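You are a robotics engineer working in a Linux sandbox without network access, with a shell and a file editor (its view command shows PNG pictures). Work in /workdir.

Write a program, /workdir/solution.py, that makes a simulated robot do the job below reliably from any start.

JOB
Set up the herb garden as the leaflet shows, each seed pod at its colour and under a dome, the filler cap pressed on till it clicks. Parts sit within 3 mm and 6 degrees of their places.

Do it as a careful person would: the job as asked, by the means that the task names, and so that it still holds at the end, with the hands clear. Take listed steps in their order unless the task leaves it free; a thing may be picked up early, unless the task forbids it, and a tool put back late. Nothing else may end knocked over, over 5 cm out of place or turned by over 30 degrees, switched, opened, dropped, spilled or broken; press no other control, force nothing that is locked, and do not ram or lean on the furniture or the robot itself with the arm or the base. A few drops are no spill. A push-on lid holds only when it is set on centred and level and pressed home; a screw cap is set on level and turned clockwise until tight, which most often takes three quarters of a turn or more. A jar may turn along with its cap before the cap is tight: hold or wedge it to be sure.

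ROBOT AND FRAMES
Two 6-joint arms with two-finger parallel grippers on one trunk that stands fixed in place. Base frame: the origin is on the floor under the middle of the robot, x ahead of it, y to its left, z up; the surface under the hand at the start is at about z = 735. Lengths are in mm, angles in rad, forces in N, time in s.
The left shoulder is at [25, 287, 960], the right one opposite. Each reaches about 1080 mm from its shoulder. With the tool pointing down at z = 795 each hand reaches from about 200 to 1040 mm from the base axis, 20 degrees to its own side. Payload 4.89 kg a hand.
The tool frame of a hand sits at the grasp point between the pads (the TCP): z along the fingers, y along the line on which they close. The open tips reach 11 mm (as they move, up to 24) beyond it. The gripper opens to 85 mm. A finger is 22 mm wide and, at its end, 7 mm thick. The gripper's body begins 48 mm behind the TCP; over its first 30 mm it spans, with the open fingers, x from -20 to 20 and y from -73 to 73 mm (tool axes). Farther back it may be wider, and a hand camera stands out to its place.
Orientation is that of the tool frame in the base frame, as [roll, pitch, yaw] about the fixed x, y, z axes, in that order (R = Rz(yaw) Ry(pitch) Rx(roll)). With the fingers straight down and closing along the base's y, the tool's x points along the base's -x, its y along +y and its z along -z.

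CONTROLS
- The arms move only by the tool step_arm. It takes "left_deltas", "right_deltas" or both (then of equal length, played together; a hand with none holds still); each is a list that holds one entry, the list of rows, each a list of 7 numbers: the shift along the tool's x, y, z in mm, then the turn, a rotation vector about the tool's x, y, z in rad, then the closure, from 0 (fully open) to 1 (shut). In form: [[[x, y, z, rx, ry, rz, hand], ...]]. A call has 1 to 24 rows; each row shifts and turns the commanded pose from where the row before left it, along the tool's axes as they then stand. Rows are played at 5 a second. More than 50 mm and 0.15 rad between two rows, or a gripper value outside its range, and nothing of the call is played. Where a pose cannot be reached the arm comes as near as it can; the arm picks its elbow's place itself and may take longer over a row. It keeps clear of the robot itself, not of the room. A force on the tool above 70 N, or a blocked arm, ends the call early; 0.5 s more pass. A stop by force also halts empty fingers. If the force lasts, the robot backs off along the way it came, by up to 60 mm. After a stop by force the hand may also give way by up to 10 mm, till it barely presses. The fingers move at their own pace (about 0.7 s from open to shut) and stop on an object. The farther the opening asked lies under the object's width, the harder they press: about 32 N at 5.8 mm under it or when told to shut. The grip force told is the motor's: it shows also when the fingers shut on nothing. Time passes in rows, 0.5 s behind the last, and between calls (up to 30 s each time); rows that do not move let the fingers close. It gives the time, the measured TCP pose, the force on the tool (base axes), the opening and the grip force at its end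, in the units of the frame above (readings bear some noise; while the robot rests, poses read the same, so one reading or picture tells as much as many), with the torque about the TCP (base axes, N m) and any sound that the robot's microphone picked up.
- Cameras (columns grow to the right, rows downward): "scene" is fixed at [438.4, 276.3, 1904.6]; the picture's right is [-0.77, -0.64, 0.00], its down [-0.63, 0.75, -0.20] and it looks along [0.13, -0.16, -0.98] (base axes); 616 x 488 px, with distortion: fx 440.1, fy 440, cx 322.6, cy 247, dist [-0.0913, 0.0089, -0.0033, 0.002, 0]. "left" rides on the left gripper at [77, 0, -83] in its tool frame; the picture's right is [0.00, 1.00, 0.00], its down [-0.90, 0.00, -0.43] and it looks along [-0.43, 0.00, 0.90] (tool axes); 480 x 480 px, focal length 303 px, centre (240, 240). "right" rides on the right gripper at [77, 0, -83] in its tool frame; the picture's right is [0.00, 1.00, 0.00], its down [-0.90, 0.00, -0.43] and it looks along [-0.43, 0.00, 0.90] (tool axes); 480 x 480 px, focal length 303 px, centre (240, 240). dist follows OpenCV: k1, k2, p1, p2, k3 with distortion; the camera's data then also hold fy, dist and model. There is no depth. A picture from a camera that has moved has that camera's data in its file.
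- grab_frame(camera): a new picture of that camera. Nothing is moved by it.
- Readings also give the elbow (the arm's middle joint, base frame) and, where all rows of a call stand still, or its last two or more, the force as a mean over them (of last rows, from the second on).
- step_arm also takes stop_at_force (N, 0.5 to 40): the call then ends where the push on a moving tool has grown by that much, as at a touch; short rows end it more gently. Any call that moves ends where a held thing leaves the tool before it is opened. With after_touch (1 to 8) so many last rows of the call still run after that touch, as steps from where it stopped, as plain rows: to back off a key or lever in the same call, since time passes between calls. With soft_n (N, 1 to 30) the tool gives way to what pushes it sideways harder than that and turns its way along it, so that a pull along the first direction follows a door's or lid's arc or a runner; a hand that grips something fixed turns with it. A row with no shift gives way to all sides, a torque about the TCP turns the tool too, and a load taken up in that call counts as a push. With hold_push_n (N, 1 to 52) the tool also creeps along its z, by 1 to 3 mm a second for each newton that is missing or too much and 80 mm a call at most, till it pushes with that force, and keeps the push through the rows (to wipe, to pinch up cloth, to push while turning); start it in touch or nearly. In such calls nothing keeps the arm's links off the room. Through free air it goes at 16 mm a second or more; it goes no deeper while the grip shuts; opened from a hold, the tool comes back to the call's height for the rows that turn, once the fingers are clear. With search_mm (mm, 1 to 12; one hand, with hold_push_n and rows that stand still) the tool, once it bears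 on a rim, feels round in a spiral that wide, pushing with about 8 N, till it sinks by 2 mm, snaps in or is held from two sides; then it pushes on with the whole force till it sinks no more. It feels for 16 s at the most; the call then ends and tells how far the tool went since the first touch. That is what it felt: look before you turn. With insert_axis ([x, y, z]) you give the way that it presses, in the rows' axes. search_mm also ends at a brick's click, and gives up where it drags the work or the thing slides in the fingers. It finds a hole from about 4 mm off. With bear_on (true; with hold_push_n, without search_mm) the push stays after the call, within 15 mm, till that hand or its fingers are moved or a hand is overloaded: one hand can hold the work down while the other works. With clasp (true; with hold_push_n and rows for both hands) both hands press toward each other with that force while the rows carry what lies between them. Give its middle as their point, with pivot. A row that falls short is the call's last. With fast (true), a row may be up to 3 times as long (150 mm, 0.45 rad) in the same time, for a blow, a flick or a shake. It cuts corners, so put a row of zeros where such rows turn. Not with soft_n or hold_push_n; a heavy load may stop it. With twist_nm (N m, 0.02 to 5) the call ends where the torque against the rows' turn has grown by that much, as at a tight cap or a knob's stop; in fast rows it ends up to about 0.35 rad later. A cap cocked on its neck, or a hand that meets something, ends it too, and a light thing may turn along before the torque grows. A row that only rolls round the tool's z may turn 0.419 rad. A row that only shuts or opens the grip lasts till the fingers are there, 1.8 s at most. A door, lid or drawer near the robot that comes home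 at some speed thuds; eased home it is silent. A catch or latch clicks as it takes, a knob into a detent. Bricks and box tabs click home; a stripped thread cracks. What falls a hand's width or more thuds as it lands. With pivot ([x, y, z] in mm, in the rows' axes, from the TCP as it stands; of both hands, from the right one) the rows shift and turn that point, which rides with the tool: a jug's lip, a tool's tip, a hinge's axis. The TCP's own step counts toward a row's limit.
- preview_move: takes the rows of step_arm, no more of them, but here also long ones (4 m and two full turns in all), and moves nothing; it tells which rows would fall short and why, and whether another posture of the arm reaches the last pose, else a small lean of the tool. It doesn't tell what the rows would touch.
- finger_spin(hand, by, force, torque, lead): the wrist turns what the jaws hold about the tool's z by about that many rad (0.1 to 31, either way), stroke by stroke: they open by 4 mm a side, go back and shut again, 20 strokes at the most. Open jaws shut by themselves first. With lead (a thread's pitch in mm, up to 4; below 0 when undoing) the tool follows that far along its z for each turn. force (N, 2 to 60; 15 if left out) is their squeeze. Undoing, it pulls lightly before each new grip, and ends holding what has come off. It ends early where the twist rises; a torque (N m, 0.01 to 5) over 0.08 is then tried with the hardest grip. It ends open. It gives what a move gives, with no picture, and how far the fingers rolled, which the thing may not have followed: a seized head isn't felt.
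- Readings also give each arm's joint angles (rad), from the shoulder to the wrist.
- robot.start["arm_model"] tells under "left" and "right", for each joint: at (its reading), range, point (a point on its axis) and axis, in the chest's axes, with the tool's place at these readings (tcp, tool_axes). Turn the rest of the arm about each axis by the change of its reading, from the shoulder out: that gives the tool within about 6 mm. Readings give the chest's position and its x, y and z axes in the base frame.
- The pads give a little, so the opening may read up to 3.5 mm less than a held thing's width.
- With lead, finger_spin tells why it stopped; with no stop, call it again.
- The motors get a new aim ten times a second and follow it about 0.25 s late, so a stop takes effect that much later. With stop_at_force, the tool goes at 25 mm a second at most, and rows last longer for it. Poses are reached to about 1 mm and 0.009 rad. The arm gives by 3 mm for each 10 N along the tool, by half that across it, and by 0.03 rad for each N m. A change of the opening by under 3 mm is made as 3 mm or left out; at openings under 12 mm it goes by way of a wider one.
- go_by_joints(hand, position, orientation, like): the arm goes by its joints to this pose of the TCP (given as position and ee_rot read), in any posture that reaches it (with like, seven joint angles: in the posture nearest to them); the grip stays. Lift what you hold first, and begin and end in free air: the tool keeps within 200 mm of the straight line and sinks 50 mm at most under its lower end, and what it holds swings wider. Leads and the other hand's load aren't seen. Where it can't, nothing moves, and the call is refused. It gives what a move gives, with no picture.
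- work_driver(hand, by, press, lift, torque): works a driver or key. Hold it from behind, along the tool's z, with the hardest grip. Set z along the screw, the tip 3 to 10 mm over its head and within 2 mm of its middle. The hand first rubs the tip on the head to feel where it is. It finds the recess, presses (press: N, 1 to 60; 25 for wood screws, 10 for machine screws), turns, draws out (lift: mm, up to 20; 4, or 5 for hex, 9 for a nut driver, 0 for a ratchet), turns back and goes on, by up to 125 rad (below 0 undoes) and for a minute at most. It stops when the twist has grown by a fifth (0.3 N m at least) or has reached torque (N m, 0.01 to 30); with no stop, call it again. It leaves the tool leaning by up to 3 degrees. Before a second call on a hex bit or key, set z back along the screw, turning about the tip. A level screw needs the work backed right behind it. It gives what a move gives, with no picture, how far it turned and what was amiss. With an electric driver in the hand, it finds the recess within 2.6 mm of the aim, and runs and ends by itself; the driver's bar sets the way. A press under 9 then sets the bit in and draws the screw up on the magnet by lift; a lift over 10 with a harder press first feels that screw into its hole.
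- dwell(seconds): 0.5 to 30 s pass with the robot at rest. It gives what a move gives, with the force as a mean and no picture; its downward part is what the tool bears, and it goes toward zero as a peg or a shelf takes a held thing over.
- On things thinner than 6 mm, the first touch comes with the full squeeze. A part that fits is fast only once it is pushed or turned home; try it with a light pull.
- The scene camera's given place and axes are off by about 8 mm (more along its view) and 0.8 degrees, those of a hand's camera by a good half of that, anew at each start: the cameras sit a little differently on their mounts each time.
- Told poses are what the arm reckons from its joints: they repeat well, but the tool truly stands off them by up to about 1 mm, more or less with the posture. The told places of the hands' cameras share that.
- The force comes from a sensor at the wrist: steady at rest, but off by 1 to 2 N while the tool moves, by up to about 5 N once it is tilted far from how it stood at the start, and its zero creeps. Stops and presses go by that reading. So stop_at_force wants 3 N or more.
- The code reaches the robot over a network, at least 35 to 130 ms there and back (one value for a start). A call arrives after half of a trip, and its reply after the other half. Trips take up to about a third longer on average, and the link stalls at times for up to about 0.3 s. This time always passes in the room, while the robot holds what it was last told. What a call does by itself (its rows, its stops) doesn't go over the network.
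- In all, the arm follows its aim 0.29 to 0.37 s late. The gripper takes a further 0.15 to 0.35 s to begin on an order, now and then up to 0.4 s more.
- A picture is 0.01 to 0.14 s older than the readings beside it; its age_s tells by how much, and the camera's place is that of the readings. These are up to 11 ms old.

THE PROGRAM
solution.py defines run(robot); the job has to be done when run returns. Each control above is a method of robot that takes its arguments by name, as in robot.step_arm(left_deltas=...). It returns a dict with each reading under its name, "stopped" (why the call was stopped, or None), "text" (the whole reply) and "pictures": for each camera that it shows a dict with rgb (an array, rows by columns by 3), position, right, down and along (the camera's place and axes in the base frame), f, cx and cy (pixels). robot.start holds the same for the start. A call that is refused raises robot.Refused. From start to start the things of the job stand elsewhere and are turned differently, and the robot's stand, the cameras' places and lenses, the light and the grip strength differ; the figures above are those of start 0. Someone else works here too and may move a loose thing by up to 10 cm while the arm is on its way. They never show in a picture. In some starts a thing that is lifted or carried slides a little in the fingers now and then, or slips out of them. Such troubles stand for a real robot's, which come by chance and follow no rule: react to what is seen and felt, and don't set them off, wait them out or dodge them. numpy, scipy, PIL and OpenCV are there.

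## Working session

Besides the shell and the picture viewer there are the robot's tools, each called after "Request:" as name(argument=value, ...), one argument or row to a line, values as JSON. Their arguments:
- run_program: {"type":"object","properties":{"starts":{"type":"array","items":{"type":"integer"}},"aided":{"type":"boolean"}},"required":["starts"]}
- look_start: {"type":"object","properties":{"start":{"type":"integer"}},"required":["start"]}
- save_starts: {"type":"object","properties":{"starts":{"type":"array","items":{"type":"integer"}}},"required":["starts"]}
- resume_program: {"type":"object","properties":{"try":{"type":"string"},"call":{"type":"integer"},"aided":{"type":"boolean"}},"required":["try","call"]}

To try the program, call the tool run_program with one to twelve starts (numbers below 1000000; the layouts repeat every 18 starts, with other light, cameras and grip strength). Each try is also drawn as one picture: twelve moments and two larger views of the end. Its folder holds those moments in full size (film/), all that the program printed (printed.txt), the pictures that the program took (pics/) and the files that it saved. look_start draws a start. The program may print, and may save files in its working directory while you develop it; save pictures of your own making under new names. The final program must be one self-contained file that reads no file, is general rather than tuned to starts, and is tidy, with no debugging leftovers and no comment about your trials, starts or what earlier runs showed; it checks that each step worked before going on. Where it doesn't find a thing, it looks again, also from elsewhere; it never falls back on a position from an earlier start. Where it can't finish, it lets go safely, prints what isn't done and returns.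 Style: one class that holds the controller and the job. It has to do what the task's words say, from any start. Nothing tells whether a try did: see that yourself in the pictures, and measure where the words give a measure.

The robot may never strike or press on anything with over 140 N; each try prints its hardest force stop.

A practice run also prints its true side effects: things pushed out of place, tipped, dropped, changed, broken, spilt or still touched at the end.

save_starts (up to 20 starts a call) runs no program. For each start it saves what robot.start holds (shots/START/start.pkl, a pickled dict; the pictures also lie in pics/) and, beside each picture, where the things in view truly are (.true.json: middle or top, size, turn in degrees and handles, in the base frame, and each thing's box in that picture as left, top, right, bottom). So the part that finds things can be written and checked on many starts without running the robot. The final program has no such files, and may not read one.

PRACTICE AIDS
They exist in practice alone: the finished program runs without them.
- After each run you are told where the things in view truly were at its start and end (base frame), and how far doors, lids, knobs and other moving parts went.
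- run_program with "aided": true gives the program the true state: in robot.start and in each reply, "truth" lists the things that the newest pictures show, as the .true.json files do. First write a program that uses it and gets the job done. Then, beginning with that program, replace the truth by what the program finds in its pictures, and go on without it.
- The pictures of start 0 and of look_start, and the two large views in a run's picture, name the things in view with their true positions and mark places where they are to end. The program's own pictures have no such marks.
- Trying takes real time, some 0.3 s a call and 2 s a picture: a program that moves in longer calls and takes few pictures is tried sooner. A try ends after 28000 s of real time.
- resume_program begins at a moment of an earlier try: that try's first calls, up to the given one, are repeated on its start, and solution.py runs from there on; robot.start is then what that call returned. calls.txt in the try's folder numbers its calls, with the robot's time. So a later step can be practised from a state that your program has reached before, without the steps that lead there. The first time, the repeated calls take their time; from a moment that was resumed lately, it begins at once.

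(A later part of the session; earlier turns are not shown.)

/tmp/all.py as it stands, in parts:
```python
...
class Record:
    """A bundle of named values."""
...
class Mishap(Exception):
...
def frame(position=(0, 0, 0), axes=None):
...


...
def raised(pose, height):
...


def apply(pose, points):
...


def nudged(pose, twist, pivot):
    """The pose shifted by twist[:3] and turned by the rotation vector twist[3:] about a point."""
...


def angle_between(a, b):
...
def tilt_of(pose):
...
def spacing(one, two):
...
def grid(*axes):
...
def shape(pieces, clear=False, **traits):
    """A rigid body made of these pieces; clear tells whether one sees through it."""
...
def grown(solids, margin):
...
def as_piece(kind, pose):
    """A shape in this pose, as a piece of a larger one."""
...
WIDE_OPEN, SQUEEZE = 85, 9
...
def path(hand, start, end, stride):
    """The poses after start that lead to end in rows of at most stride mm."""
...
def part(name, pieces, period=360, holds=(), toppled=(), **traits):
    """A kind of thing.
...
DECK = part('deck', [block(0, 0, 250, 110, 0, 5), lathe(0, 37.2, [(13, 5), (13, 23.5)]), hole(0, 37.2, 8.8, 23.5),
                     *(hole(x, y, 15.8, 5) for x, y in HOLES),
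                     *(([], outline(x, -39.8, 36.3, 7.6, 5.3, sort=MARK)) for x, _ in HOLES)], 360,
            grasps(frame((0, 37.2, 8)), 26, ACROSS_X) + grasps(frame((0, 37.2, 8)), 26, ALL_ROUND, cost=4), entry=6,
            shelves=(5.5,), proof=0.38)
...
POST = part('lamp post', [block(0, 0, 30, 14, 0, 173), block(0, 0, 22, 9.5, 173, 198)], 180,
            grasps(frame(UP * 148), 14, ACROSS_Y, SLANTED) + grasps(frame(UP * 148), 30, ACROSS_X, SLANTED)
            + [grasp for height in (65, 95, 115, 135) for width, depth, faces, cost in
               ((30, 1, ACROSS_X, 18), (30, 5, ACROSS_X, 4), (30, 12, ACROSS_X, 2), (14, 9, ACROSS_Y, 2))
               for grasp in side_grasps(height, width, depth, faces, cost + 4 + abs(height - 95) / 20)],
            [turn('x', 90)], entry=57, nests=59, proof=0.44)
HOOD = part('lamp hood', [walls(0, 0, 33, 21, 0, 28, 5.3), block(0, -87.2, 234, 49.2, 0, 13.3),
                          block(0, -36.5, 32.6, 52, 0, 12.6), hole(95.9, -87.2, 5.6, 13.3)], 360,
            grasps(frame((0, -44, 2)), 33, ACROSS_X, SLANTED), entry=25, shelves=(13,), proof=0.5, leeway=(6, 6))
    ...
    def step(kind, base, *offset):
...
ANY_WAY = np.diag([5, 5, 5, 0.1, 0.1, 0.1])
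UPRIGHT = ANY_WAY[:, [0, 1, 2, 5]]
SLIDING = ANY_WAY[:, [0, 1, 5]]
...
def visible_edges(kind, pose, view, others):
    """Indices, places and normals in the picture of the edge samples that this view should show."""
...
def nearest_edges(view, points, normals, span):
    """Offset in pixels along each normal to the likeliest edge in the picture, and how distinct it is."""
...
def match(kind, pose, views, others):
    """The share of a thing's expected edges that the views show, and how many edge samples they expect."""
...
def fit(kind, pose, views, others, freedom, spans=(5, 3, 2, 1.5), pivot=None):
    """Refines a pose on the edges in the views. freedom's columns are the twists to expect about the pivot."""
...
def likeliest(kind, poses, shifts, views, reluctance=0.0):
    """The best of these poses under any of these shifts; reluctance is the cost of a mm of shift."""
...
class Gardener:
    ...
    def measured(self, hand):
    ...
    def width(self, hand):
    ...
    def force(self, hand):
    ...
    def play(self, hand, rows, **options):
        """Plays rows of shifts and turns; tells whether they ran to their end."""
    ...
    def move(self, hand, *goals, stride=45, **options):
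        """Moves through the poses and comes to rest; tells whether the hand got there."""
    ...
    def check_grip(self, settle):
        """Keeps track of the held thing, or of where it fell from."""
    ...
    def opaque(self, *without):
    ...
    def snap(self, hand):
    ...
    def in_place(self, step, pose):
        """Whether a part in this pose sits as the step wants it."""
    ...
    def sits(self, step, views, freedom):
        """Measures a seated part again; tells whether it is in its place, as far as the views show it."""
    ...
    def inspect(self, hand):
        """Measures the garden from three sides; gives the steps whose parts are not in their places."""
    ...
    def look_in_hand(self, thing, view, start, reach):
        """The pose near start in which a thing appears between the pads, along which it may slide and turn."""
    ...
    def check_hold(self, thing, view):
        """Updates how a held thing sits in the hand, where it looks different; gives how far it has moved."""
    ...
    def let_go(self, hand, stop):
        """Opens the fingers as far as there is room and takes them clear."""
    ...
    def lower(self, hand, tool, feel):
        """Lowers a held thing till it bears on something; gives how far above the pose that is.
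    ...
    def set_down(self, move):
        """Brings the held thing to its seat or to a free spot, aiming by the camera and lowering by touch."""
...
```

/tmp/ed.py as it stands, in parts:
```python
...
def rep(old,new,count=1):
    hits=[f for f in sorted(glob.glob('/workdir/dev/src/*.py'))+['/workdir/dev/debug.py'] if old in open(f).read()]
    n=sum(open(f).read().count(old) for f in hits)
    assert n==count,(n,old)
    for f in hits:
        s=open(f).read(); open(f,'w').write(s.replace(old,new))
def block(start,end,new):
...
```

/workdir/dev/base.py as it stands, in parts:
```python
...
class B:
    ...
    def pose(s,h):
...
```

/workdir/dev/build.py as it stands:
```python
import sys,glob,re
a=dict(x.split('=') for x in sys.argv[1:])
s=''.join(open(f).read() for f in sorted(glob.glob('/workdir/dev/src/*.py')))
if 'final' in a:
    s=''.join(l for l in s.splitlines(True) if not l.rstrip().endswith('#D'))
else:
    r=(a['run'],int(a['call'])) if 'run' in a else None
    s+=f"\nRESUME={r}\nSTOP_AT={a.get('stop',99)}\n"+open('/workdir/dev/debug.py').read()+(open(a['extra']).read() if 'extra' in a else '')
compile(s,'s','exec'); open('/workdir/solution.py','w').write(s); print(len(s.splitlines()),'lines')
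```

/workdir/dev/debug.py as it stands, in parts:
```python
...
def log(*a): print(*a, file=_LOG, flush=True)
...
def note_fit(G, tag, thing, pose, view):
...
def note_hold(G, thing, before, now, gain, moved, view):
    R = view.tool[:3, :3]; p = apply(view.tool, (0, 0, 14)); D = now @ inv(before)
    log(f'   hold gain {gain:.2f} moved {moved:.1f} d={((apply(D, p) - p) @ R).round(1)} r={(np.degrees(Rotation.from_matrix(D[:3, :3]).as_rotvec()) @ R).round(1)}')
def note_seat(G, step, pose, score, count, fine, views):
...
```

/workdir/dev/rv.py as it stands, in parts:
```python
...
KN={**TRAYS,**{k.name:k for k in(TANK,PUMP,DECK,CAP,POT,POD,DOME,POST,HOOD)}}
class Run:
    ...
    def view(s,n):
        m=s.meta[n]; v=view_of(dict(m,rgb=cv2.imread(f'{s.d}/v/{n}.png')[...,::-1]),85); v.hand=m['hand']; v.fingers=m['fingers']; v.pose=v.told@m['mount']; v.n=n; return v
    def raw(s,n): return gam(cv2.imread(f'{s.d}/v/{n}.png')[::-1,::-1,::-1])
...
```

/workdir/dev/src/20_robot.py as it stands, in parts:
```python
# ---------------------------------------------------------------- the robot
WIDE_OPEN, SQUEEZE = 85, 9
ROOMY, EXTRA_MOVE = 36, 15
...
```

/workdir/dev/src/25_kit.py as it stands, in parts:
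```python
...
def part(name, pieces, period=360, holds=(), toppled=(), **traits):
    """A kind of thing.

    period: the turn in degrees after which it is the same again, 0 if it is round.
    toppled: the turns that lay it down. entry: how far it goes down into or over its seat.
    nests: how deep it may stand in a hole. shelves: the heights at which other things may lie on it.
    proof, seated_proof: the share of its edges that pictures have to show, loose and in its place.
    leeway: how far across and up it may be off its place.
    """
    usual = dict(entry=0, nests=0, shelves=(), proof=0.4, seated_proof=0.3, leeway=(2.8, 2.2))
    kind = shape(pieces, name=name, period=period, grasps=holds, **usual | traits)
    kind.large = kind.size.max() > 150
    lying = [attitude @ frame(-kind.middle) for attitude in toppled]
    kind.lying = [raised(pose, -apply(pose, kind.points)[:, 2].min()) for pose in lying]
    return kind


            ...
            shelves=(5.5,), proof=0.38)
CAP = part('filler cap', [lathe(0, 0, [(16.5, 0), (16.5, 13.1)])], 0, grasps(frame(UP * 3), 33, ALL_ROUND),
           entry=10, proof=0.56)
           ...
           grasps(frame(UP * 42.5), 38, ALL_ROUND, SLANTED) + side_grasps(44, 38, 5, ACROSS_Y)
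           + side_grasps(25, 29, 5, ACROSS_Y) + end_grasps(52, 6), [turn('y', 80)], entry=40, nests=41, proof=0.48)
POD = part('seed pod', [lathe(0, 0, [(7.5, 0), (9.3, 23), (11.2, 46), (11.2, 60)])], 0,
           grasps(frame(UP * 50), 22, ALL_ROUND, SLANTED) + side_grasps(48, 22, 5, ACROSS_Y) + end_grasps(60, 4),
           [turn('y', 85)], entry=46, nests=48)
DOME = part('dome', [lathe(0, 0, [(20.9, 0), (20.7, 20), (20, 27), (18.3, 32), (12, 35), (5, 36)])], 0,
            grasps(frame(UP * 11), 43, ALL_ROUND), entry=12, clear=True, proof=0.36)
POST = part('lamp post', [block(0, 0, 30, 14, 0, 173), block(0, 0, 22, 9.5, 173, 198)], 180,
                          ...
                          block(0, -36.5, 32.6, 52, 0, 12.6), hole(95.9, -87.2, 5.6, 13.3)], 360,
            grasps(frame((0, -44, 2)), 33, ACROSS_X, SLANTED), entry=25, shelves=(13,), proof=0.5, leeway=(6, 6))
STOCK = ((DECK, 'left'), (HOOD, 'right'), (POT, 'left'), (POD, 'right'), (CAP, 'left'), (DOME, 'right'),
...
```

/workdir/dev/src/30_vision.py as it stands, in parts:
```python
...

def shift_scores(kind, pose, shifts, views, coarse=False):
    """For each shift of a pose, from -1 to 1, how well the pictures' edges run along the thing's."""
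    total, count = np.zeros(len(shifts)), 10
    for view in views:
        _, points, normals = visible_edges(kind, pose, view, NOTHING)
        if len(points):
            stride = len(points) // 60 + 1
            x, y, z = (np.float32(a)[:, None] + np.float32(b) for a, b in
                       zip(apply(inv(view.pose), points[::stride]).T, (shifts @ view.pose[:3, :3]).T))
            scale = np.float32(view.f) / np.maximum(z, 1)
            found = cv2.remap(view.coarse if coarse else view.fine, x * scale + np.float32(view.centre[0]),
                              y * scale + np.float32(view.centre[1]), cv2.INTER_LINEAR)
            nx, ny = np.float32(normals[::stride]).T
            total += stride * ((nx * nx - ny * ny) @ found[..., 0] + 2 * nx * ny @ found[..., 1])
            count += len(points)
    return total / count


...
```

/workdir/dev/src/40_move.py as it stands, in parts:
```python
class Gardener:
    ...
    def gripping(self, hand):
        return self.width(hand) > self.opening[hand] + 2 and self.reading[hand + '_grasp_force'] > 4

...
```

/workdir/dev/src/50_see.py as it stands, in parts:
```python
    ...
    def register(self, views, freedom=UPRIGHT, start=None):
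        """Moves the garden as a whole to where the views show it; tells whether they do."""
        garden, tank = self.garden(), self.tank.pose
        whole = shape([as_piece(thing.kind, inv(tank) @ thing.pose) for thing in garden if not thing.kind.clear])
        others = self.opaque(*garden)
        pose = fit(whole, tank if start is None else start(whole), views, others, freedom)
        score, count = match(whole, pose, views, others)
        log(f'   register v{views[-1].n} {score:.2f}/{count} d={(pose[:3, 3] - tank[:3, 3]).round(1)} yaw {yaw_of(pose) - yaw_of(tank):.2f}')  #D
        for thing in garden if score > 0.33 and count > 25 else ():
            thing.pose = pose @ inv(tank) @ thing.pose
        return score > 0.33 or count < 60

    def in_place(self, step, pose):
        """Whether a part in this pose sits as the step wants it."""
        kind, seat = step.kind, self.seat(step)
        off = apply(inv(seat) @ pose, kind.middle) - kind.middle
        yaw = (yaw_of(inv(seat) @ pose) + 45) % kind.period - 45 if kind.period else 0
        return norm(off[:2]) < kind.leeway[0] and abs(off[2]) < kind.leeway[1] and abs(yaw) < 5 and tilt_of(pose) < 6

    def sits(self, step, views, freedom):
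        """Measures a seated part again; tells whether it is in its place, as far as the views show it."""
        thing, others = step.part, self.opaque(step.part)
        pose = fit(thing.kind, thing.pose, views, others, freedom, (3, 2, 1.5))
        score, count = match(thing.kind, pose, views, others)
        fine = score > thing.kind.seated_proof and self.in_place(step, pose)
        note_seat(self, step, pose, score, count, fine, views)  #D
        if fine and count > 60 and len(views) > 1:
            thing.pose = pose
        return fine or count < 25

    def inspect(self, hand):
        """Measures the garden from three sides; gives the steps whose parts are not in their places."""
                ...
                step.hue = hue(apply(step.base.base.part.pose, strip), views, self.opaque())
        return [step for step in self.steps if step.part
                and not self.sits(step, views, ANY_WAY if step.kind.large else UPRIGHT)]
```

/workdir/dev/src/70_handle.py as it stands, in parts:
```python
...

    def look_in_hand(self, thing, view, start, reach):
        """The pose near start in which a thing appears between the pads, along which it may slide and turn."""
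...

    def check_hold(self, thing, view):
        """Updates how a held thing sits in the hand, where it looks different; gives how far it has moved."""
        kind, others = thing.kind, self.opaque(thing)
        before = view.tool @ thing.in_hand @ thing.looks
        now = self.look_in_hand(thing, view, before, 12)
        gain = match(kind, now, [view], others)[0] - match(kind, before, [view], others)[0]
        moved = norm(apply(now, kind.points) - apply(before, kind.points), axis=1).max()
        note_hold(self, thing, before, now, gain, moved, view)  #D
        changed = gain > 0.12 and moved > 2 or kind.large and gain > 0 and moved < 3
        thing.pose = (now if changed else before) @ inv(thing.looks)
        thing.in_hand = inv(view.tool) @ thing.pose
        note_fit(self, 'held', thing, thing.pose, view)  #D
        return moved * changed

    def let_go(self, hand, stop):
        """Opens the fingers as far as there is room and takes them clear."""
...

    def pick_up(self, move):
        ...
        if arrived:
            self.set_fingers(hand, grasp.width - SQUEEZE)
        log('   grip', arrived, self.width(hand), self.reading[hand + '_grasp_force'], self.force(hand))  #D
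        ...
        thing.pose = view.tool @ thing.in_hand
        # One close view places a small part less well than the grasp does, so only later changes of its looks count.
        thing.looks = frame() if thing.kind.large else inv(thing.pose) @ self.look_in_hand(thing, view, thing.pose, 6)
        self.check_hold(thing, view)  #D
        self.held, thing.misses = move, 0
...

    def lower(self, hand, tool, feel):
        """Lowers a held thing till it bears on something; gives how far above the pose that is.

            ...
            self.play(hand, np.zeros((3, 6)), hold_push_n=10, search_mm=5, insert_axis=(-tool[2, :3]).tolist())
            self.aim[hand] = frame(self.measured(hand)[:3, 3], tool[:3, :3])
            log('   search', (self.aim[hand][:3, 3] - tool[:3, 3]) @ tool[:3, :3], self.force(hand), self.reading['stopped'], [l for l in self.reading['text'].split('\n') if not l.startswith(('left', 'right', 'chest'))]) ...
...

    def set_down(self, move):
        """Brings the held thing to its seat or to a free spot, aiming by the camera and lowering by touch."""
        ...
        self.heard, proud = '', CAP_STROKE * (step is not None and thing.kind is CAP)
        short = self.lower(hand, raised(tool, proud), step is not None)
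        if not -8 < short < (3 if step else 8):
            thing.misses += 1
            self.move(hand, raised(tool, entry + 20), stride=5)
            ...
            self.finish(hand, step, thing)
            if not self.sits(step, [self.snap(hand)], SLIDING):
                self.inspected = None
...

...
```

```bash
cd /workdir/dev; cp -r src /tmp/src_v2; cat > /tmp/e2.py <<'EOF'
import sys; sys.path.insert(0,'/workdir/dev')
from ed import *
rep("[(7.5, 0), (9.3, 23), (11.2, 46), (11.2, 60)]","[(7.5, 0), (9.4, 23), (11.2, 45.7), (11.3, 45.7), (11.3, 59.9)]")
rep("def shift_scores(",'''def as_seen(kind, pose, view, others):
    """A kind with its edges moved to where a close view shows them, which allows for dents and rounded corners."""
    index, points, normals = visible_edges(kind, pose, view, others)
    edges = kind.edges.copy()
    if len(index):
        offset, distinct = nearest_edges(view, points, normals, 4)
        shifts = offset * (distinct > 0.4) * apply(inv(view.pose), points)[:, 2] / view.f
        edges[index, :3] = apply(inv(pose), points + shifts[:, None] * normals @ view.pose[:3, :2].T)
    return Record(**vars(kind) | dict(edges=edges, solids=grown(kind.solids, -1.2)))


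def slid(kind, pose, view, others):
    """The likeliest pose of a held thing that may have slid along the pads or turned between them."""
    axes, pads, near = view.tool[:3, :3], apply(view.tool, (0, 0, 14)), np.arange(-9, 9.1, 0.6)
    turned = [nudged(pose, np.r_[0, 0, 0, angle * axes[:, 1]], pads)
              for angle in np.radians(np.arange(-20, 20.1, 1 if kind.large else 2))]
    freedom = np.kron(np.eye(2), axes) * (1, 0.3, 1, 0.004, 0.03, 0.004)
    return fit(kind, likeliest(kind, turned, grid(near, [0], near) @ axes.T, [view], 0.008), [view], others, freedom,
               (3, 2, 1.5), pads)


def shift_scores(''')
block("    def look_in_hand(","    def let_go(",'''    def check_hold(self, thing, view):
        """Updates how a held thing sits in the hand, if it looks different; gives how far it has moved."""
        looks, others = thing.looks, self.opaque(thing)
        before = view.tool @ thing.in_hand
        now = slid(looks, before, view, others)
        gain = match(looks, now, [view], others)[0] - match(looks, before, [view], others)[0]
        moved = norm(apply(now, looks.points) - apply(before, looks.points), axis=1).max()
        note_hold(self, thing, before, now, gain, moved, view)  #D
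        changed = gain > 0.2 and moved > 1.5 or looks.large and gain > 0 and moved < 3
        thing.pose = now if changed else before
        thing.in_hand = inv(view.tool) @ thing.pose
        note_fit(self, 'held', thing, thing.pose, view)  #D
        return moved * changed

''')
rep("""        # One close view places a small part less well than the grasp does, so only later changes of its looks count.
        thing.looks = frame() if thing.kind.large else inv(thing.pose) @ self.look_in_hand(thing, view, thing.pose, 6)
""","""        # One close view places a small part less well than the grasp does, so only later changes of its looks count.
        thing.looks = thing.kind if thing.kind.large else as_seen(thing.kind, thing.pose, view, self.opaque(thing))
""")
rep("self.aim[hand] = frame(self.measured(hand)[:3, 3], tool[:3, :3])","self.aim[hand] = self.measured(hand)")
rep("log(f'   hold gain {gain:.2f}","log(f'   hold {match(thing.looks, before, [view], G.opaque(thing))[0]:.2f} gain {gain:.2f}")
EOF
python /tmp/e2.py; sed -i 's/v.n=n; return v/v.n=n; v.tool=v.told@inv(CAMERA); return v/' rv.py; cat > h1.py <<'EOF'
from rv import *
rng=np.random.default_rng(0)
def show(now,before,v):
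    Rr=v.tool[:3,:3]; p=apply(v.tool,(0,0,14)); D=now@inv(before); d=(apply(D,p)-p)@Rr; r=np.degrees(Rotation.from_matrix(D[:3,:3]).as_rotvec())@Rr
    return f'({d[0]:.1f},{d[2]:.1f},{r[1]:.1f})'
for r in sys.argv[1:]:
    R=Run(r); first=False
    for i,f in enumerate(R.fits):
        if f['tag']=='confirm': first=True; cp=f['pose']
        if f['tag']!='held': continue
        v=R.view(f['view']); k=KN[f['kind']]; o=f['others']
        if first:
            p=f['pose'] if spacing(f['pose'],cp)<2 and angle_between(f['pose'][:3,2],cp[:3,2])<2 else cp
            ih=inv(v.tool)@p; L=k if k.large else as_seen(k,p,v,o); first=False; n=0; continue
        n+=1
        if n>1: continue
        b=v.tool@ih; t=time.time(); now=slid(L,b,v,o); t=time.time()-t; s0=match(L,b,[v],o)[0]
        out=f'{i} {f["kind"][-4:]} {s0:.2f} {match(L,now,[v],o)[0]-s0:+.2f} {show(now,b,v)} |'
        for dx,dz,a in((0,3,0),(2,0,0),(0,1,6)):
            bb=nudged(b,np.r_[-v.tool[:3,:3]@(dx,0,dz),np.radians(a)*v.tool[:3,1]],apply(v.tool,(0,0,14))); now=slid(L,bb,v,o)
            out+=f' {match(L,now,[v],o)[0]-match(L,bb,[v],o)[0]:+.2f}{show(now,b,v)}'
        print(out)
EOF
python h1.py 010_start6 010_start1
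```

```text
2 pump 0.45 +0.04 (-1.3,1.3,-1.9) | +0.18(-1.3,1.3,-1.9) +0.19(-1.6,1.9,-1.6) +0.21(-2.1,2.5,-1.8)
7 deck 0.73 +0.01 (0.0,0.1,-0.1) | +0.42(-0.0,0.1,-0.1) +0.61(-0.0,0.1,-0.0) +0.61(-0.0,0.1,-0.1)
13  cap 0.65 +0.10 (0.0,-0.7,3.7) | +0.60(0.3,-1.0,3.9) +0.70(0.0,0.7,-2.2) +0.11(-0.0,-0.6,3.7)
21  pot 0.64 +0.00 (0.0,0.0,0.2) | +0.49(0.0,0.0,0.2) +0.53(-0.2,0.4,0.1) +0.36(-0.1,0.2,0.2)
25  pot 0.69 -0.01 (0.2,-0.2,0.1) | +0.54(0.3,-0.4,0.2) +0.49(0.1,-0.1,0.1) +0.30(0.2,-0.2,0.1)
37  pot 0.74 +0.01 (0.2,-0.2,0.1) | +0.63(0.2,-0.2,0.1) +0.50(-3.1,5.0,-9.2) +0.36(0.2,-0.3,0.1)
56  pot 0.76 +0.01 (0.1,-0.1,0.2) | +0.54(0.2,-0.3,0.2) +0.61(0.2,-0.2,0.2) +0.44(0.2,-0.3,0.2)
61  pot 0.68 -0.00 (0.1,-0.1,0.1) | +0.47(0.1,-0.1,0.1) +0.50(-0.0,0.1,0.0) +0.37(0.2,-0.2,0.2)
66  pot 0.68 +0.01 (0.0,0.0,-0.2) | +0.49(0.0,0.0,-0.2) +0.50(-0.1,0.2,-0.3) +0.41(-0.2,0.3,-0.4)
79  pod 0.63 +0.01 (0.2,-0.3,-0.1) | +0.43(0.2,-0.3,-0.1) +0.44(0.1,-0.1,-0.2) +0.17(0.2,-0.4,-0.2)
85  pod 0.56 +0.02 (0.1,-0.1,-0.6) | +0.37(-0.2,0.3,-0.3) +0.38(-0.9,1.4,0.1) +0.20(0.2,-0.3,-0.4)
91  pod 0.56 +0.01 (0.2,-0.1,-0.1) | +0.44(5.9,-3.0,-14.6) +0.52(6.3,-4.0,-14.4) +0.35(6.7,-4.5,-14.5)
97  pod 0.66 +0.00 (0.2,-0.2,-0.7) | +0.42(-0.0,0.0,-0.4) +0.49(-0.4,0.6,-0.3) +0.24(-0.3,0.4,-0.4)
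102  pod 0.65 +0.03 (0.2,-0.4,-0.2) | +0.52(0.7,-1.1,-0.3) +0.53(-0.4,0.5,-0.0) +0.33(0.4,-0.6,-0.2)
120  pod 0.43 +0.15 (-1.9,0.2,7.3) | +0.43(-2.3,0.8,7.4) +0.45(-2.1,0.5,7.4) +0.15(-2.0,0.4,7.3)
138 dome 0.58 -0.04 (-0.7,0.3,8.0) | +0.22(0.7,-0.6,4.2) +0.26(-0.6,0.3,6.4) +0.17(-0.2,-0.0,6.2)
142 dome 0.44 +0.05 (1.8,-0.7,-5.5) | +0.25(2.0,-1.1,-5.6) +0.24(2.4,-1.3,-7.4) +0.18(1.9,-1.0,-5.5)
146 dome 0.54 +0.05 (0.5,0.1,-1.9) | +0.25(2.4,-0.6,-17.0) +0.33(-0.2,0.5,0.1) +0.28(0.3,0.2,-1.7)
151 dome 0.35 +0.13 (1.7,2.5,-13.8) | +0.27(2.4,-0.2,-14.6) +0.27(-3.0,3.4,19.8) +0.24(2.1,0.0,-14.4)
156 dome 0.44 +0.04 (-0.2,0.4,-2.4) | +0.18(-0.5,0.7,-2.2) +0.19(-1.2,1.1,0.0) +0.20(-0.2,0.5,-2.5)
211 dome 0.49 -0.00 (1.1,-0.3,-5.2) | +0.28(1.3,-0.6,-5.5) +0.14(-0.5,-0.2,-7.9) +0.13(1.3,-0.5,-5.4)
2 pump 0.41 +0.13 (-2.3,2.6,-1.7) | +0.31(-2.3,2.6,-1.7) +0.30(-2.5,2.8,-1.7) +0.28(-1.5,1.5,-3.1)
8 deck 0.81 +0.02 (0.0,0.3,-0.0) | +0.50(0.0,0.3,-0.0) +0.68(0.0,0.3,0.0) +0.71(0.0,0.3,-0.0)
14  cap 0.66 +0.05 (0.3,-0.2,-0.0) | +0.66(0.8,-0.9,0.3) +0.66(-0.0,0.2,-0.2) +0.42(0.2,-0.1,-0.0)
22  pot 0.61 +0.02 (0.4,-0.4,0.9) | +0.42(0.5,-0.6,0.9) +0.45(0.2,-0.2,0.7) +0.33(0.3,-0.4,0.8)
27  pot 0.57 +0.02 (-0.7,1.0,-0.6) | +0.44(-0.7,1.0,-0.6) +0.45(-0.5,0.8,-0.5) +0.33(-0.4,0.6,-0.5)
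32  pot 0.61 -0.00 (0.1,-0.2,0.2) | +0.42(0.1,-0.2,0.2) +0.43(-0.2,0.3,-0.1) +0.34(-0.1,0.1,0.0)
37  pot 0.62 -0.00 (0.1,-0.1,0.3) | +0.44(0.1,-0.1,0.3) +0.45(-0.1,0.2,0.2) +0.34(-0.0,0.1,0.3)
42  pot 0.74 +0.01 (0.1,-0.1,0.2) | +0.55(0.1,-0.1,0.2) +0.61(-0.1,0.2,0.3) +0.48(0.1,-0.2,0.2)
54  pot 0.58 +0.02 (-0.8,1.2,-0.4) | +0.38(-0.8,1.2,-0.4) +0.41(-0.9,1.3,-0.5) +0.43(-0.7,1.0,-0.3)
67  pot 0.56 +0.04 (-0.9,1.4,-0.5) | +0.41(-0.9,1.4,-0.5) +0.43(-0.6,0.9,-0.3) +0.42(-0.8,1.1,-0.4)
80  pod 0.61 +0.05 (0.0,0.0,-0.8) | +0.43(0.3,-0.4,-0.8) +0.47(-0.2,0.4,-0.5) +0.22(0.3,-0.3,-0.8)
84  pod 0.61 +0.03 (0.1,-0.1,-1.0) | +0.33(0.1,-0.1,-1.0) +0.37(-1.0,1.7,0.0) +0.28(0.1,-0.0,-1.0)
88  pod 0.66 +0.02 (-0.4,0.8,-0.6) | +0.35(-0.4,0.8,-0.6) +0.48(-0.5,0.8,-0.6) +0.29(-0.3,0.6,-0.7)
92  pod 0.63 -0.12 (0.5,-0.7,-4.2) | +0.39(0.7,-1.7,9.8) +0.44(0.3,-0.5,-4.2) +0.00(0.4,-1.1,6.0)
95  pod 0.69 +0.05 (-1.9,3.7,2.1) | +0.40(-1.9,3.7,2.1) +0.42(-2.1,4.2,2.4) +0.45(-1.9,3.7,2.1)
100  pod 0.64 +0.03 (-0.8,1.3,-0.4) | +0.39(0.1,0.2,-1.3) +0.32(-1.9,2.9,0.1) +0.32(0.0,0.3,-1.3)
106  pod 0.60 +0.07 (0.1,0.0,-1.2) | +0.41(0.1,0.0,-1.2) +0.41(-0.6,1.0,-0.6) +0.26(-0.1,0.3,-1.2)
124 dome 0.31 +0.13 (-0.9,4.8,5.8) | +0.30(-1.1,5.5,4.0) +0.34(-0.7,4.8,1.9) +0.25(-0.8,4.7,5.7)
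129 dome 0.39 +0.11 (1.7,-0.4,0.4) | +0.27(1.4,-0.2,-1.8) +0.29(1.5,-0.3,0.3) +0.33(0.4,0.7,-2.5)
134 dome 0.54 +0.01 (0.5,-0.2,-1.9) | +0.25(0.3,-0.1,-0.4) +0.30(-4.5,3.6,17.6) +0.24(0.4,0.5,-0.9)
140 dome 0.47 +0.14 (-4.1,3.4,17.4) | +0.30(-3.8,3.1,15.4) +0.35(-3.7,3.0,15.6) +0.29(-3.8,3.2,15.5)
144 dome 0.42 +0.03 (-0.6,1.8,-11.6) | +0.17(-0.6,1.8,-11.6) +0.17(-0.7,1.9,-11.5) +0.11(-0.4,1.5,-11.7)
183 dome 0.26 +0.19 (-3.4,3.9,19.9) | +0.24(-3.2,3.7,20.0) +0.23(-3.4,3.9,20.0) +0.18(-3.6,3.9,22.0)
```

```bash
cd /workdir/dev; for r in 010_start6 010_start1; do grep -e 'confirm.*\(dome\|pod\).*TRUE' ../runs/$r/log.txt | sed 's/r=\[[^]]*\]//; s/  */ /g' | cut -c1-100; done; cat > /tmp/e3.py <<'EOF'
import sys; sys.path.insert(0,'/workdir/dev')
from ed import *
rep("WIDE_OPEN, SQUEEZE = 85, 9","WIDE_OPEN = 85")
rep("grasp.width - SQUEEZE","grasp.width - thing.kind.squeeze")
rep("""    leeway: how far across and up it may be off its place.
""","""    leeway: how far off its place it may look. squeeze: how far under its width the fingers are sent.
""")
rep("leeway=(2.8, 2.2))","leeway=4, squeeze=9)")
rep("leeway=(6, 6)","leeway=7")
rep("entry=40, nests=41, proof=0.48)","entry=40, nests=41, proof=0.48,\n           squeeze=5.5)")
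rep("entry=46, nests=48)","entry=46, nests=48, squeeze=3)")
rep("entry=12, clear=True, proof=0.36)","entry=12, clear=True, proof=0.36, leeway=5, squeeze=4.5)")
rep("return self.width(hand) > self.opening[hand] + 2 and self.reading[hand + '_grasp_force'] > 4","return self.width(hand) > 3 and self.reading[hand + '_grasp_force'] > 4")
rep("return norm(off[:2]) < kind.leeway[0] and abs(off[2]) < kind.leeway[1] and abs(yaw) < 5 and tilt_of(pose) < 6",
    "return max(norm(off[:2]), off[2], -off[2] / 2) < kind.leeway and abs(yaw) < 5 and tilt_of(pose) < 6")
rep("""        others = self.opaque(*garden)
        pose = fit(whole""","""        others = self.opaque(*garden)
        pose = fit(whole""")
rep("whole = shape([as_piece(thing.kind, inv(tank) @ thing.pose) for thing in garden if not thing.kind.clear])",
    "whole = shape([as_piece(thing.kind.seated, inv(tank) @ thing.pose) for thing in garden if not thing.kind.clear])")
rep("    kind.large = kind.size.max() > 150\n","    kind.large, kind.seated = kind.size.max() > 150, kind\n")
rep("CAP = part(","""# In the tank the deck's dark outline cannot be told from the dark gap round it.
DECK.seated = Record(**vars(DECK) | dict(edges=DECK.edges[(np.abs(DECK.edges[:, :2]) < (124, 54)).all(1)]))
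CAP = part(""")
block("    def sits(","    def inspect(",'''    def sits(self, step, views):
        """Measures a seated part again; tells whether it is in its place, as far as the views show it."""
        thing, kind, others = step.part, step.kind.seated, self.opaque(step.part)
        freedom = SLIDING if len(views) == 1 else ANY_WAY if kind in (POST, HOOD) else UPRIGHT
        pose = fit(kind, thing.pose, views, others, freedom, (3, 2, 1.5))
        score, count = match(kind, pose, views, others)
        fine = score > kind.seated_proof and self.in_place(step, pose)
        note_seat(self, step, pose, score, count, fine, views)  #D
        if fine and count > 60 and len(views) > 1:
            thing.pose = raised(pose, thing.pose[2, 3] - pose[2, 3])
        return fine or count < 25

''')
rep("""        return [step for step in self.steps if step.part
                and not self.sits(step, views, ANY_WAY if step.kind.large else UPRIGHT)]
""","""        return [step for step in self.steps if step.part and not self.sits(step, views)]
""")
rep("self.sits(step, [self.snap(hand)], SLIDING)","self.sits(step, [self.snap(hand)])")
block("    def lower(","    def set_down(",'''    def lower(self, hand, tool, margin, feel):
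        """Lowers a held thing till it bears on something; tells whether that is within a margin above the pose.

        With feel, a part that stops short of its seat is moved round in a small spiral till it goes in.
        """
        touched = not self.move(hand, raised(tool, -12), stride=2.5, stop_at_force=4)
        log('   touch', touched, round(self.aim[hand][2, 3] - tool[2, 3], 1), self.force(hand), self.width(hand), self.reading[hand + '_grasp_force'])  #D
        if touched and feel and self.aim[hand][2, 3] > tool[2, 3] + margin:
            self.play(hand, np.zeros((3, 6)), hold_push_n=10, search_mm=5, insert_axis=(-tool[2, :3]).tolist())
            self.aim[hand] = self.measured(hand)
            log('   search', ((self.aim[hand][:3, 3] - tool[:3, 3]) @ tool[:3, :3]).round(1), self.force(hand), (self.reading['stopped'] or '')[28:50], self.reading.get(f'the {hand} tool went since the first touch'), round(angle_between(tool[:3, 2], self.aim[hand][:3, 2]), 1))  #D
            self.check_grip(settle=True)
        return touched and self.aim[hand][2, 3] <= tool[2, 3] + margin

''')
rep("""        short = self.lower(hand, raised(tool, proud), step is not None)
        if not -8 < short < (3 if step else 8):
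""","""        if not self.lower(hand, raised(tool, proud), min(entry / 2, 5) if step else 8, step is not None):
""")
block("def slid(","def shift_scores(",'''def slid(kind, pose, view, others):
    """The likeliest pose of a held thing that may have slid along the pads or turned between them."""
    axes, pads, near = view.tool[:3, :3], apply(view.tool, (0, 0, 14)), np.arange(-9, 9.1, 0.6)
    freedom = np.kron(np.eye(2), axes) * (1, 0.3, 1, 0.004, 0.02, 0.004)
    expected, found = match(kind, pose, [view], others)[1] + 1, []
    for angles in np.arange(-22, 23).reshape(9, 5):
        turned = [nudged(pose, np.r_[0, 0, 0, angle * axes[:, 1]], pads) for angle in np.radians(angles)]
        best = fit(kind, likeliest(kind, turned, grid(near, [0], near) @ axes.T, [view], 0.008), [view], others, freedom,
                   (3, 2, 1.5), pads)
        score, count = match(kind, best, [view], others)
        change = angle_between(best[:3, :3] @ pose[:3, :3].T @ axes[:, 2], axes[:, 2]) + norm(apply(best @ inv(pose), pads) - pads)
        found.append(Record(pose=best, cost=0.008 * change - score * min(count / expected, 1) ** 0.5))
    return min(found, key=cost_of).pose


''')
EOF
python /tmp/e3.py; python h1.py 010_start6 010_start1 | grep -e pod -e dome -e cap
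```

```text
 confirm#77 seed pod v91 0.63/60 d=[-0.3 -0. 0.1] TRUE d=[-0.2 -0.8 -0.3] t0
 confirm#83 seed pod v97 0.63/60 d=[-0.3 0.2 0.1] TRUE d=[-0.4 -0.4 -0.2] t0
 confirm#89 seed pod v103 0.64/60 d=[-0.2 0.2 -0. ] TRUE d=[-0. -0.3 -0.3] t0
 confirm#95 seed pod v109 0.72/60 d=[ 0. 0. -0.] TRUE d=[-0.3 -1.2 -0.3] t0
 confirm#136 dome v135 0.67/60 d=[-0.5 -0.2 -0.1] TRUE d=[ 0.8 -0.7 -0.1] t0
 confirm#144 dome v143 0.61/60 d=[-0.8 -0. 0. ] TRUE d=[ 0.7 -0.6 -0.3] t0
 confirm#149 dome v148 0.69/60 d=[-0.5 1.1 0. ] TRUE d=[ 0.8 -1. -0.3] t0
 confirm#154 dome v153 0.63/60 d=[-0.9 0.1 0. ] TRUE d=[ 0.7 -1.1 -0.3] t0
 confirm#209 dome v177 0.65/57 d=[-1.7 1.5 -0.1] TRUE d=[ 1.6 0.2 -0.4] t0
 confirm#78 seed pod v93 0.69/60 d=[ 0.2 -0. -0. ] TRUE d=[0.2 1.4 0.5] t0
 confirm#82 seed pod v97 0.73/60 d=[ 0.6 0.1 -0.1] TRUE d=[-0. 0.9 0.6] t0
 confirm#86 seed pod v101 0.64/60 d=[ 0.4 0.3 -0.1] TRUE d=[-1. 0.8 0.8] t0
 confirm#90 seed pod v110 0.75/77 d=[-0.2 0. 0. ] TRUE d=[-1. 0.4 0. ] t86
 confirm#93 seed pod v118 0.66/76 d=[-0. 0.5 -0. ] TRUE d=[ 1.3 -0.1 0.9] t86
 confirm#98 seed pod v123 0.70/61 d=[ 0.5 0.3 -0.1] TRUE d=[0.2 0.9 0.5] t0
 confirm#122 dome v137 0.65/60 d=[ 0.1 -0.1 -0. ] TRUE d=[0.3 1.1 0.5] t0
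 confirm#132 dome v147 0.49/60 d=[-1. -1. 0.] TRUE d=[0.2 0.6 0.5] t0
 confirm#138 dome v153 0.69/60 d=[ 0.6 0.8 -0. ] TRUE d=[1.2 0.5 0.5] t0
 confirm#142 dome v157 0.53/60 d=[ 0. 0.1 -0. ] TRUE d=[0.8 0.9 0.5] t0
 confirm#181 dome v178 0.56/60 d=[-0.2 -0.5 0. ] TRUE d=[-2.1 0.4 0.8] t0
13  cap 0.65 +0.15 (0.1,0.5,-2.1) | +0.65(0.2,0.5,-2.1) +0.70(0.0,0.7,-2.1) +0.12(0.0,-0.6,3.7)
79  pod 0.63 +0.01 (0.2,-0.3,-0.3) | +0.43(0.1,-0.2,-0.1) +0.44(0.1,-0.1,-0.2) +0.17(0.5,-0.7,-0.4)
85  pod 0.56 +0.02 (0.1,-0.1,-0.5) | +0.38(0.1,-0.1,-0.5) +0.38(-0.9,1.4,0.1) +0.21(0.2,-0.3,-0.5)
91  pod 0.56 +0.01 (0.1,-0.1,-0.1) | +0.45(0.5,-0.6,-0.3) +0.47(-0.0,0.1,-0.2) +0.27(0.5,-0.6,-0.4)
97  pod 0.66 +0.01 (0.2,-0.2,-0.6) | +0.42(-0.1,0.0,-0.4) +0.49(-0.4,0.6,-0.3) +0.24(0.5,-0.6,-0.8)
102  pod 0.65 +0.02 (0.2,-0.4,-0.2) | +0.52(0.7,-1.0,-0.3) +0.56(0.1,-0.1,-0.3) +0.34(0.4,-0.6,-0.2)
120  pod 0.43 +0.15 (-2.0,0.3,7.5) | +0.44(-2.3,0.8,7.6) +0.46(-2.2,0.8,7.2) +0.14(-1.5,-0.3,7.1)
138 dome 0.58 -0.00 (0.1,0.0,1.7) | +0.24(0.8,-0.6,2.1) +0.26(0.7,-0.5,2.1) +0.16(0.4,-0.2,3.1)
142 dome 0.44 +0.04 (0.9,-0.4,-1.9) | +0.25(1.0,-0.4,-1.9) +0.25(0.7,-0.2,-1.9) +0.11(-0.8,0.1,6.8)
146 dome 0.54 +0.06 (0.0,0.4,-0.9) | +0.32(0.5,0.1,-2.0) +0.33(-0.2,0.5,0.1) +0.28(0.1,0.3,-0.9)
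151 dome 0.35 +0.07 (0.9,2.9,-1.9) | +0.25(-0.9,1.2,3.8) +0.22(0.0,3.4,0.1) +0.21(-1.1,3.0,9.0)
156 dome 0.44 +0.03 (-0.2,0.4,-2.2) | +0.18(-0.5,0.7,-2.1) +0.19(-1.2,1.1,0.0) +0.21(-1.0,0.9,-0.0)
211 dome 0.49 +0.02 (0.3,0.1,-1.9) | +0.29(0.6,-0.3,-2.1) +0.24(-1.8,1.2,4.1) +0.15(-1.3,0.7,4.0)
14  cap 0.66 +0.06 (0.5,-0.4,0.4) | +0.67(0.9,-0.9,0.7) +0.66(0.0,0.2,-0.1) +0.44(1.1,-1.2,0.7)
80  pod 0.61 +0.05 (0.1,-0.1,-0.7) | +0.43(0.1,-0.1,-0.7) +0.47(0.0,0.1,-0.7) +0.22(0.2,-0.2,-0.7)
84  pod 0.61 +0.03 (-0.1,0.2,-0.7) | +0.33(-0.1,0.2,-0.7) +0.42(-0.2,0.4,-0.7) +0.28(-0.3,0.5,-0.7)
88  pod 0.66 +0.04 (0.1,0.0,-0.9) | +0.36(0.4,-0.4,-1.2) +0.49(-0.2,0.5,-0.8) +0.30(-0.1,0.3,-0.8)
92  pod 0.63 +0.02 (-0.1,0.1,1.0) | +0.52(0.1,-0.1,-0.1) +0.56(-0.2,0.1,2.0) +0.14(0.0,-0.2,2.0)
95  pod 0.69 +0.00 (0.4,-0.7,-0.7) | +0.35(0.8,-1.4,-1.1) +0.39(0.6,-1.1,-0.9) +0.45(-1.9,3.7,2.1)
100  pod 0.64 +0.03 (-0.9,1.3,-0.3) | +0.40(0.1,0.2,-1.6) +0.42(-0.3,0.6,-0.9) +0.32(0.1,0.3,-1.6)
106  pod 0.60 +0.06 (0.1,0.0,-1.3) | +0.41(-0.1,0.3,-1.0) +0.43(-0.2,0.5,-1.0) +0.26(-0.3,0.6,-1.0)
124 dome 0.31 +0.17 (0.0,4.3,-1.9) | +0.31(0.0,4.4,-1.9) +0.34(-0.7,4.8,1.9) +0.29(-1.6,5.9,9.1)
129 dome 0.39 +0.16 (0.9,0.4,-3.2) | +0.29(0.8,0.5,3.2) +0.35(0.1,1.5,5.0) +0.33(0.3,1.5,4.1)
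134 dome 0.54 +0.01 (0.4,-0.1,-1.1) | +0.22(0.1,0.0,0.8) +0.31(-0.3,0.8,1.8) +0.23(0.4,0.5,-0.4)
140 dome 0.47 +0.12 (-1.0,1.7,2.1) | +0.31(-1.4,2.0,2.1) +0.37(-1.1,1.7,2.1) +0.30(-1.8,1.9,5.0)
144 dome 0.42 +0.02 (0.1,0.7,0.0) | +0.16(0.8,0.3,-2.0) +0.22(-4.0,3.4,0.1) +0.13(-1.4,1.5,3.9)
183 dome 0.26 +0.13 (2.2,1.3,1.1) | +0.19(2.4,-0.1,0.1) +0.17(-2.8,6.3,-0.0) +0.11(1.9,0.3,1.0)
```

```bash
cd /workdir/dev; python build.py
```

```text
1634 lines
```

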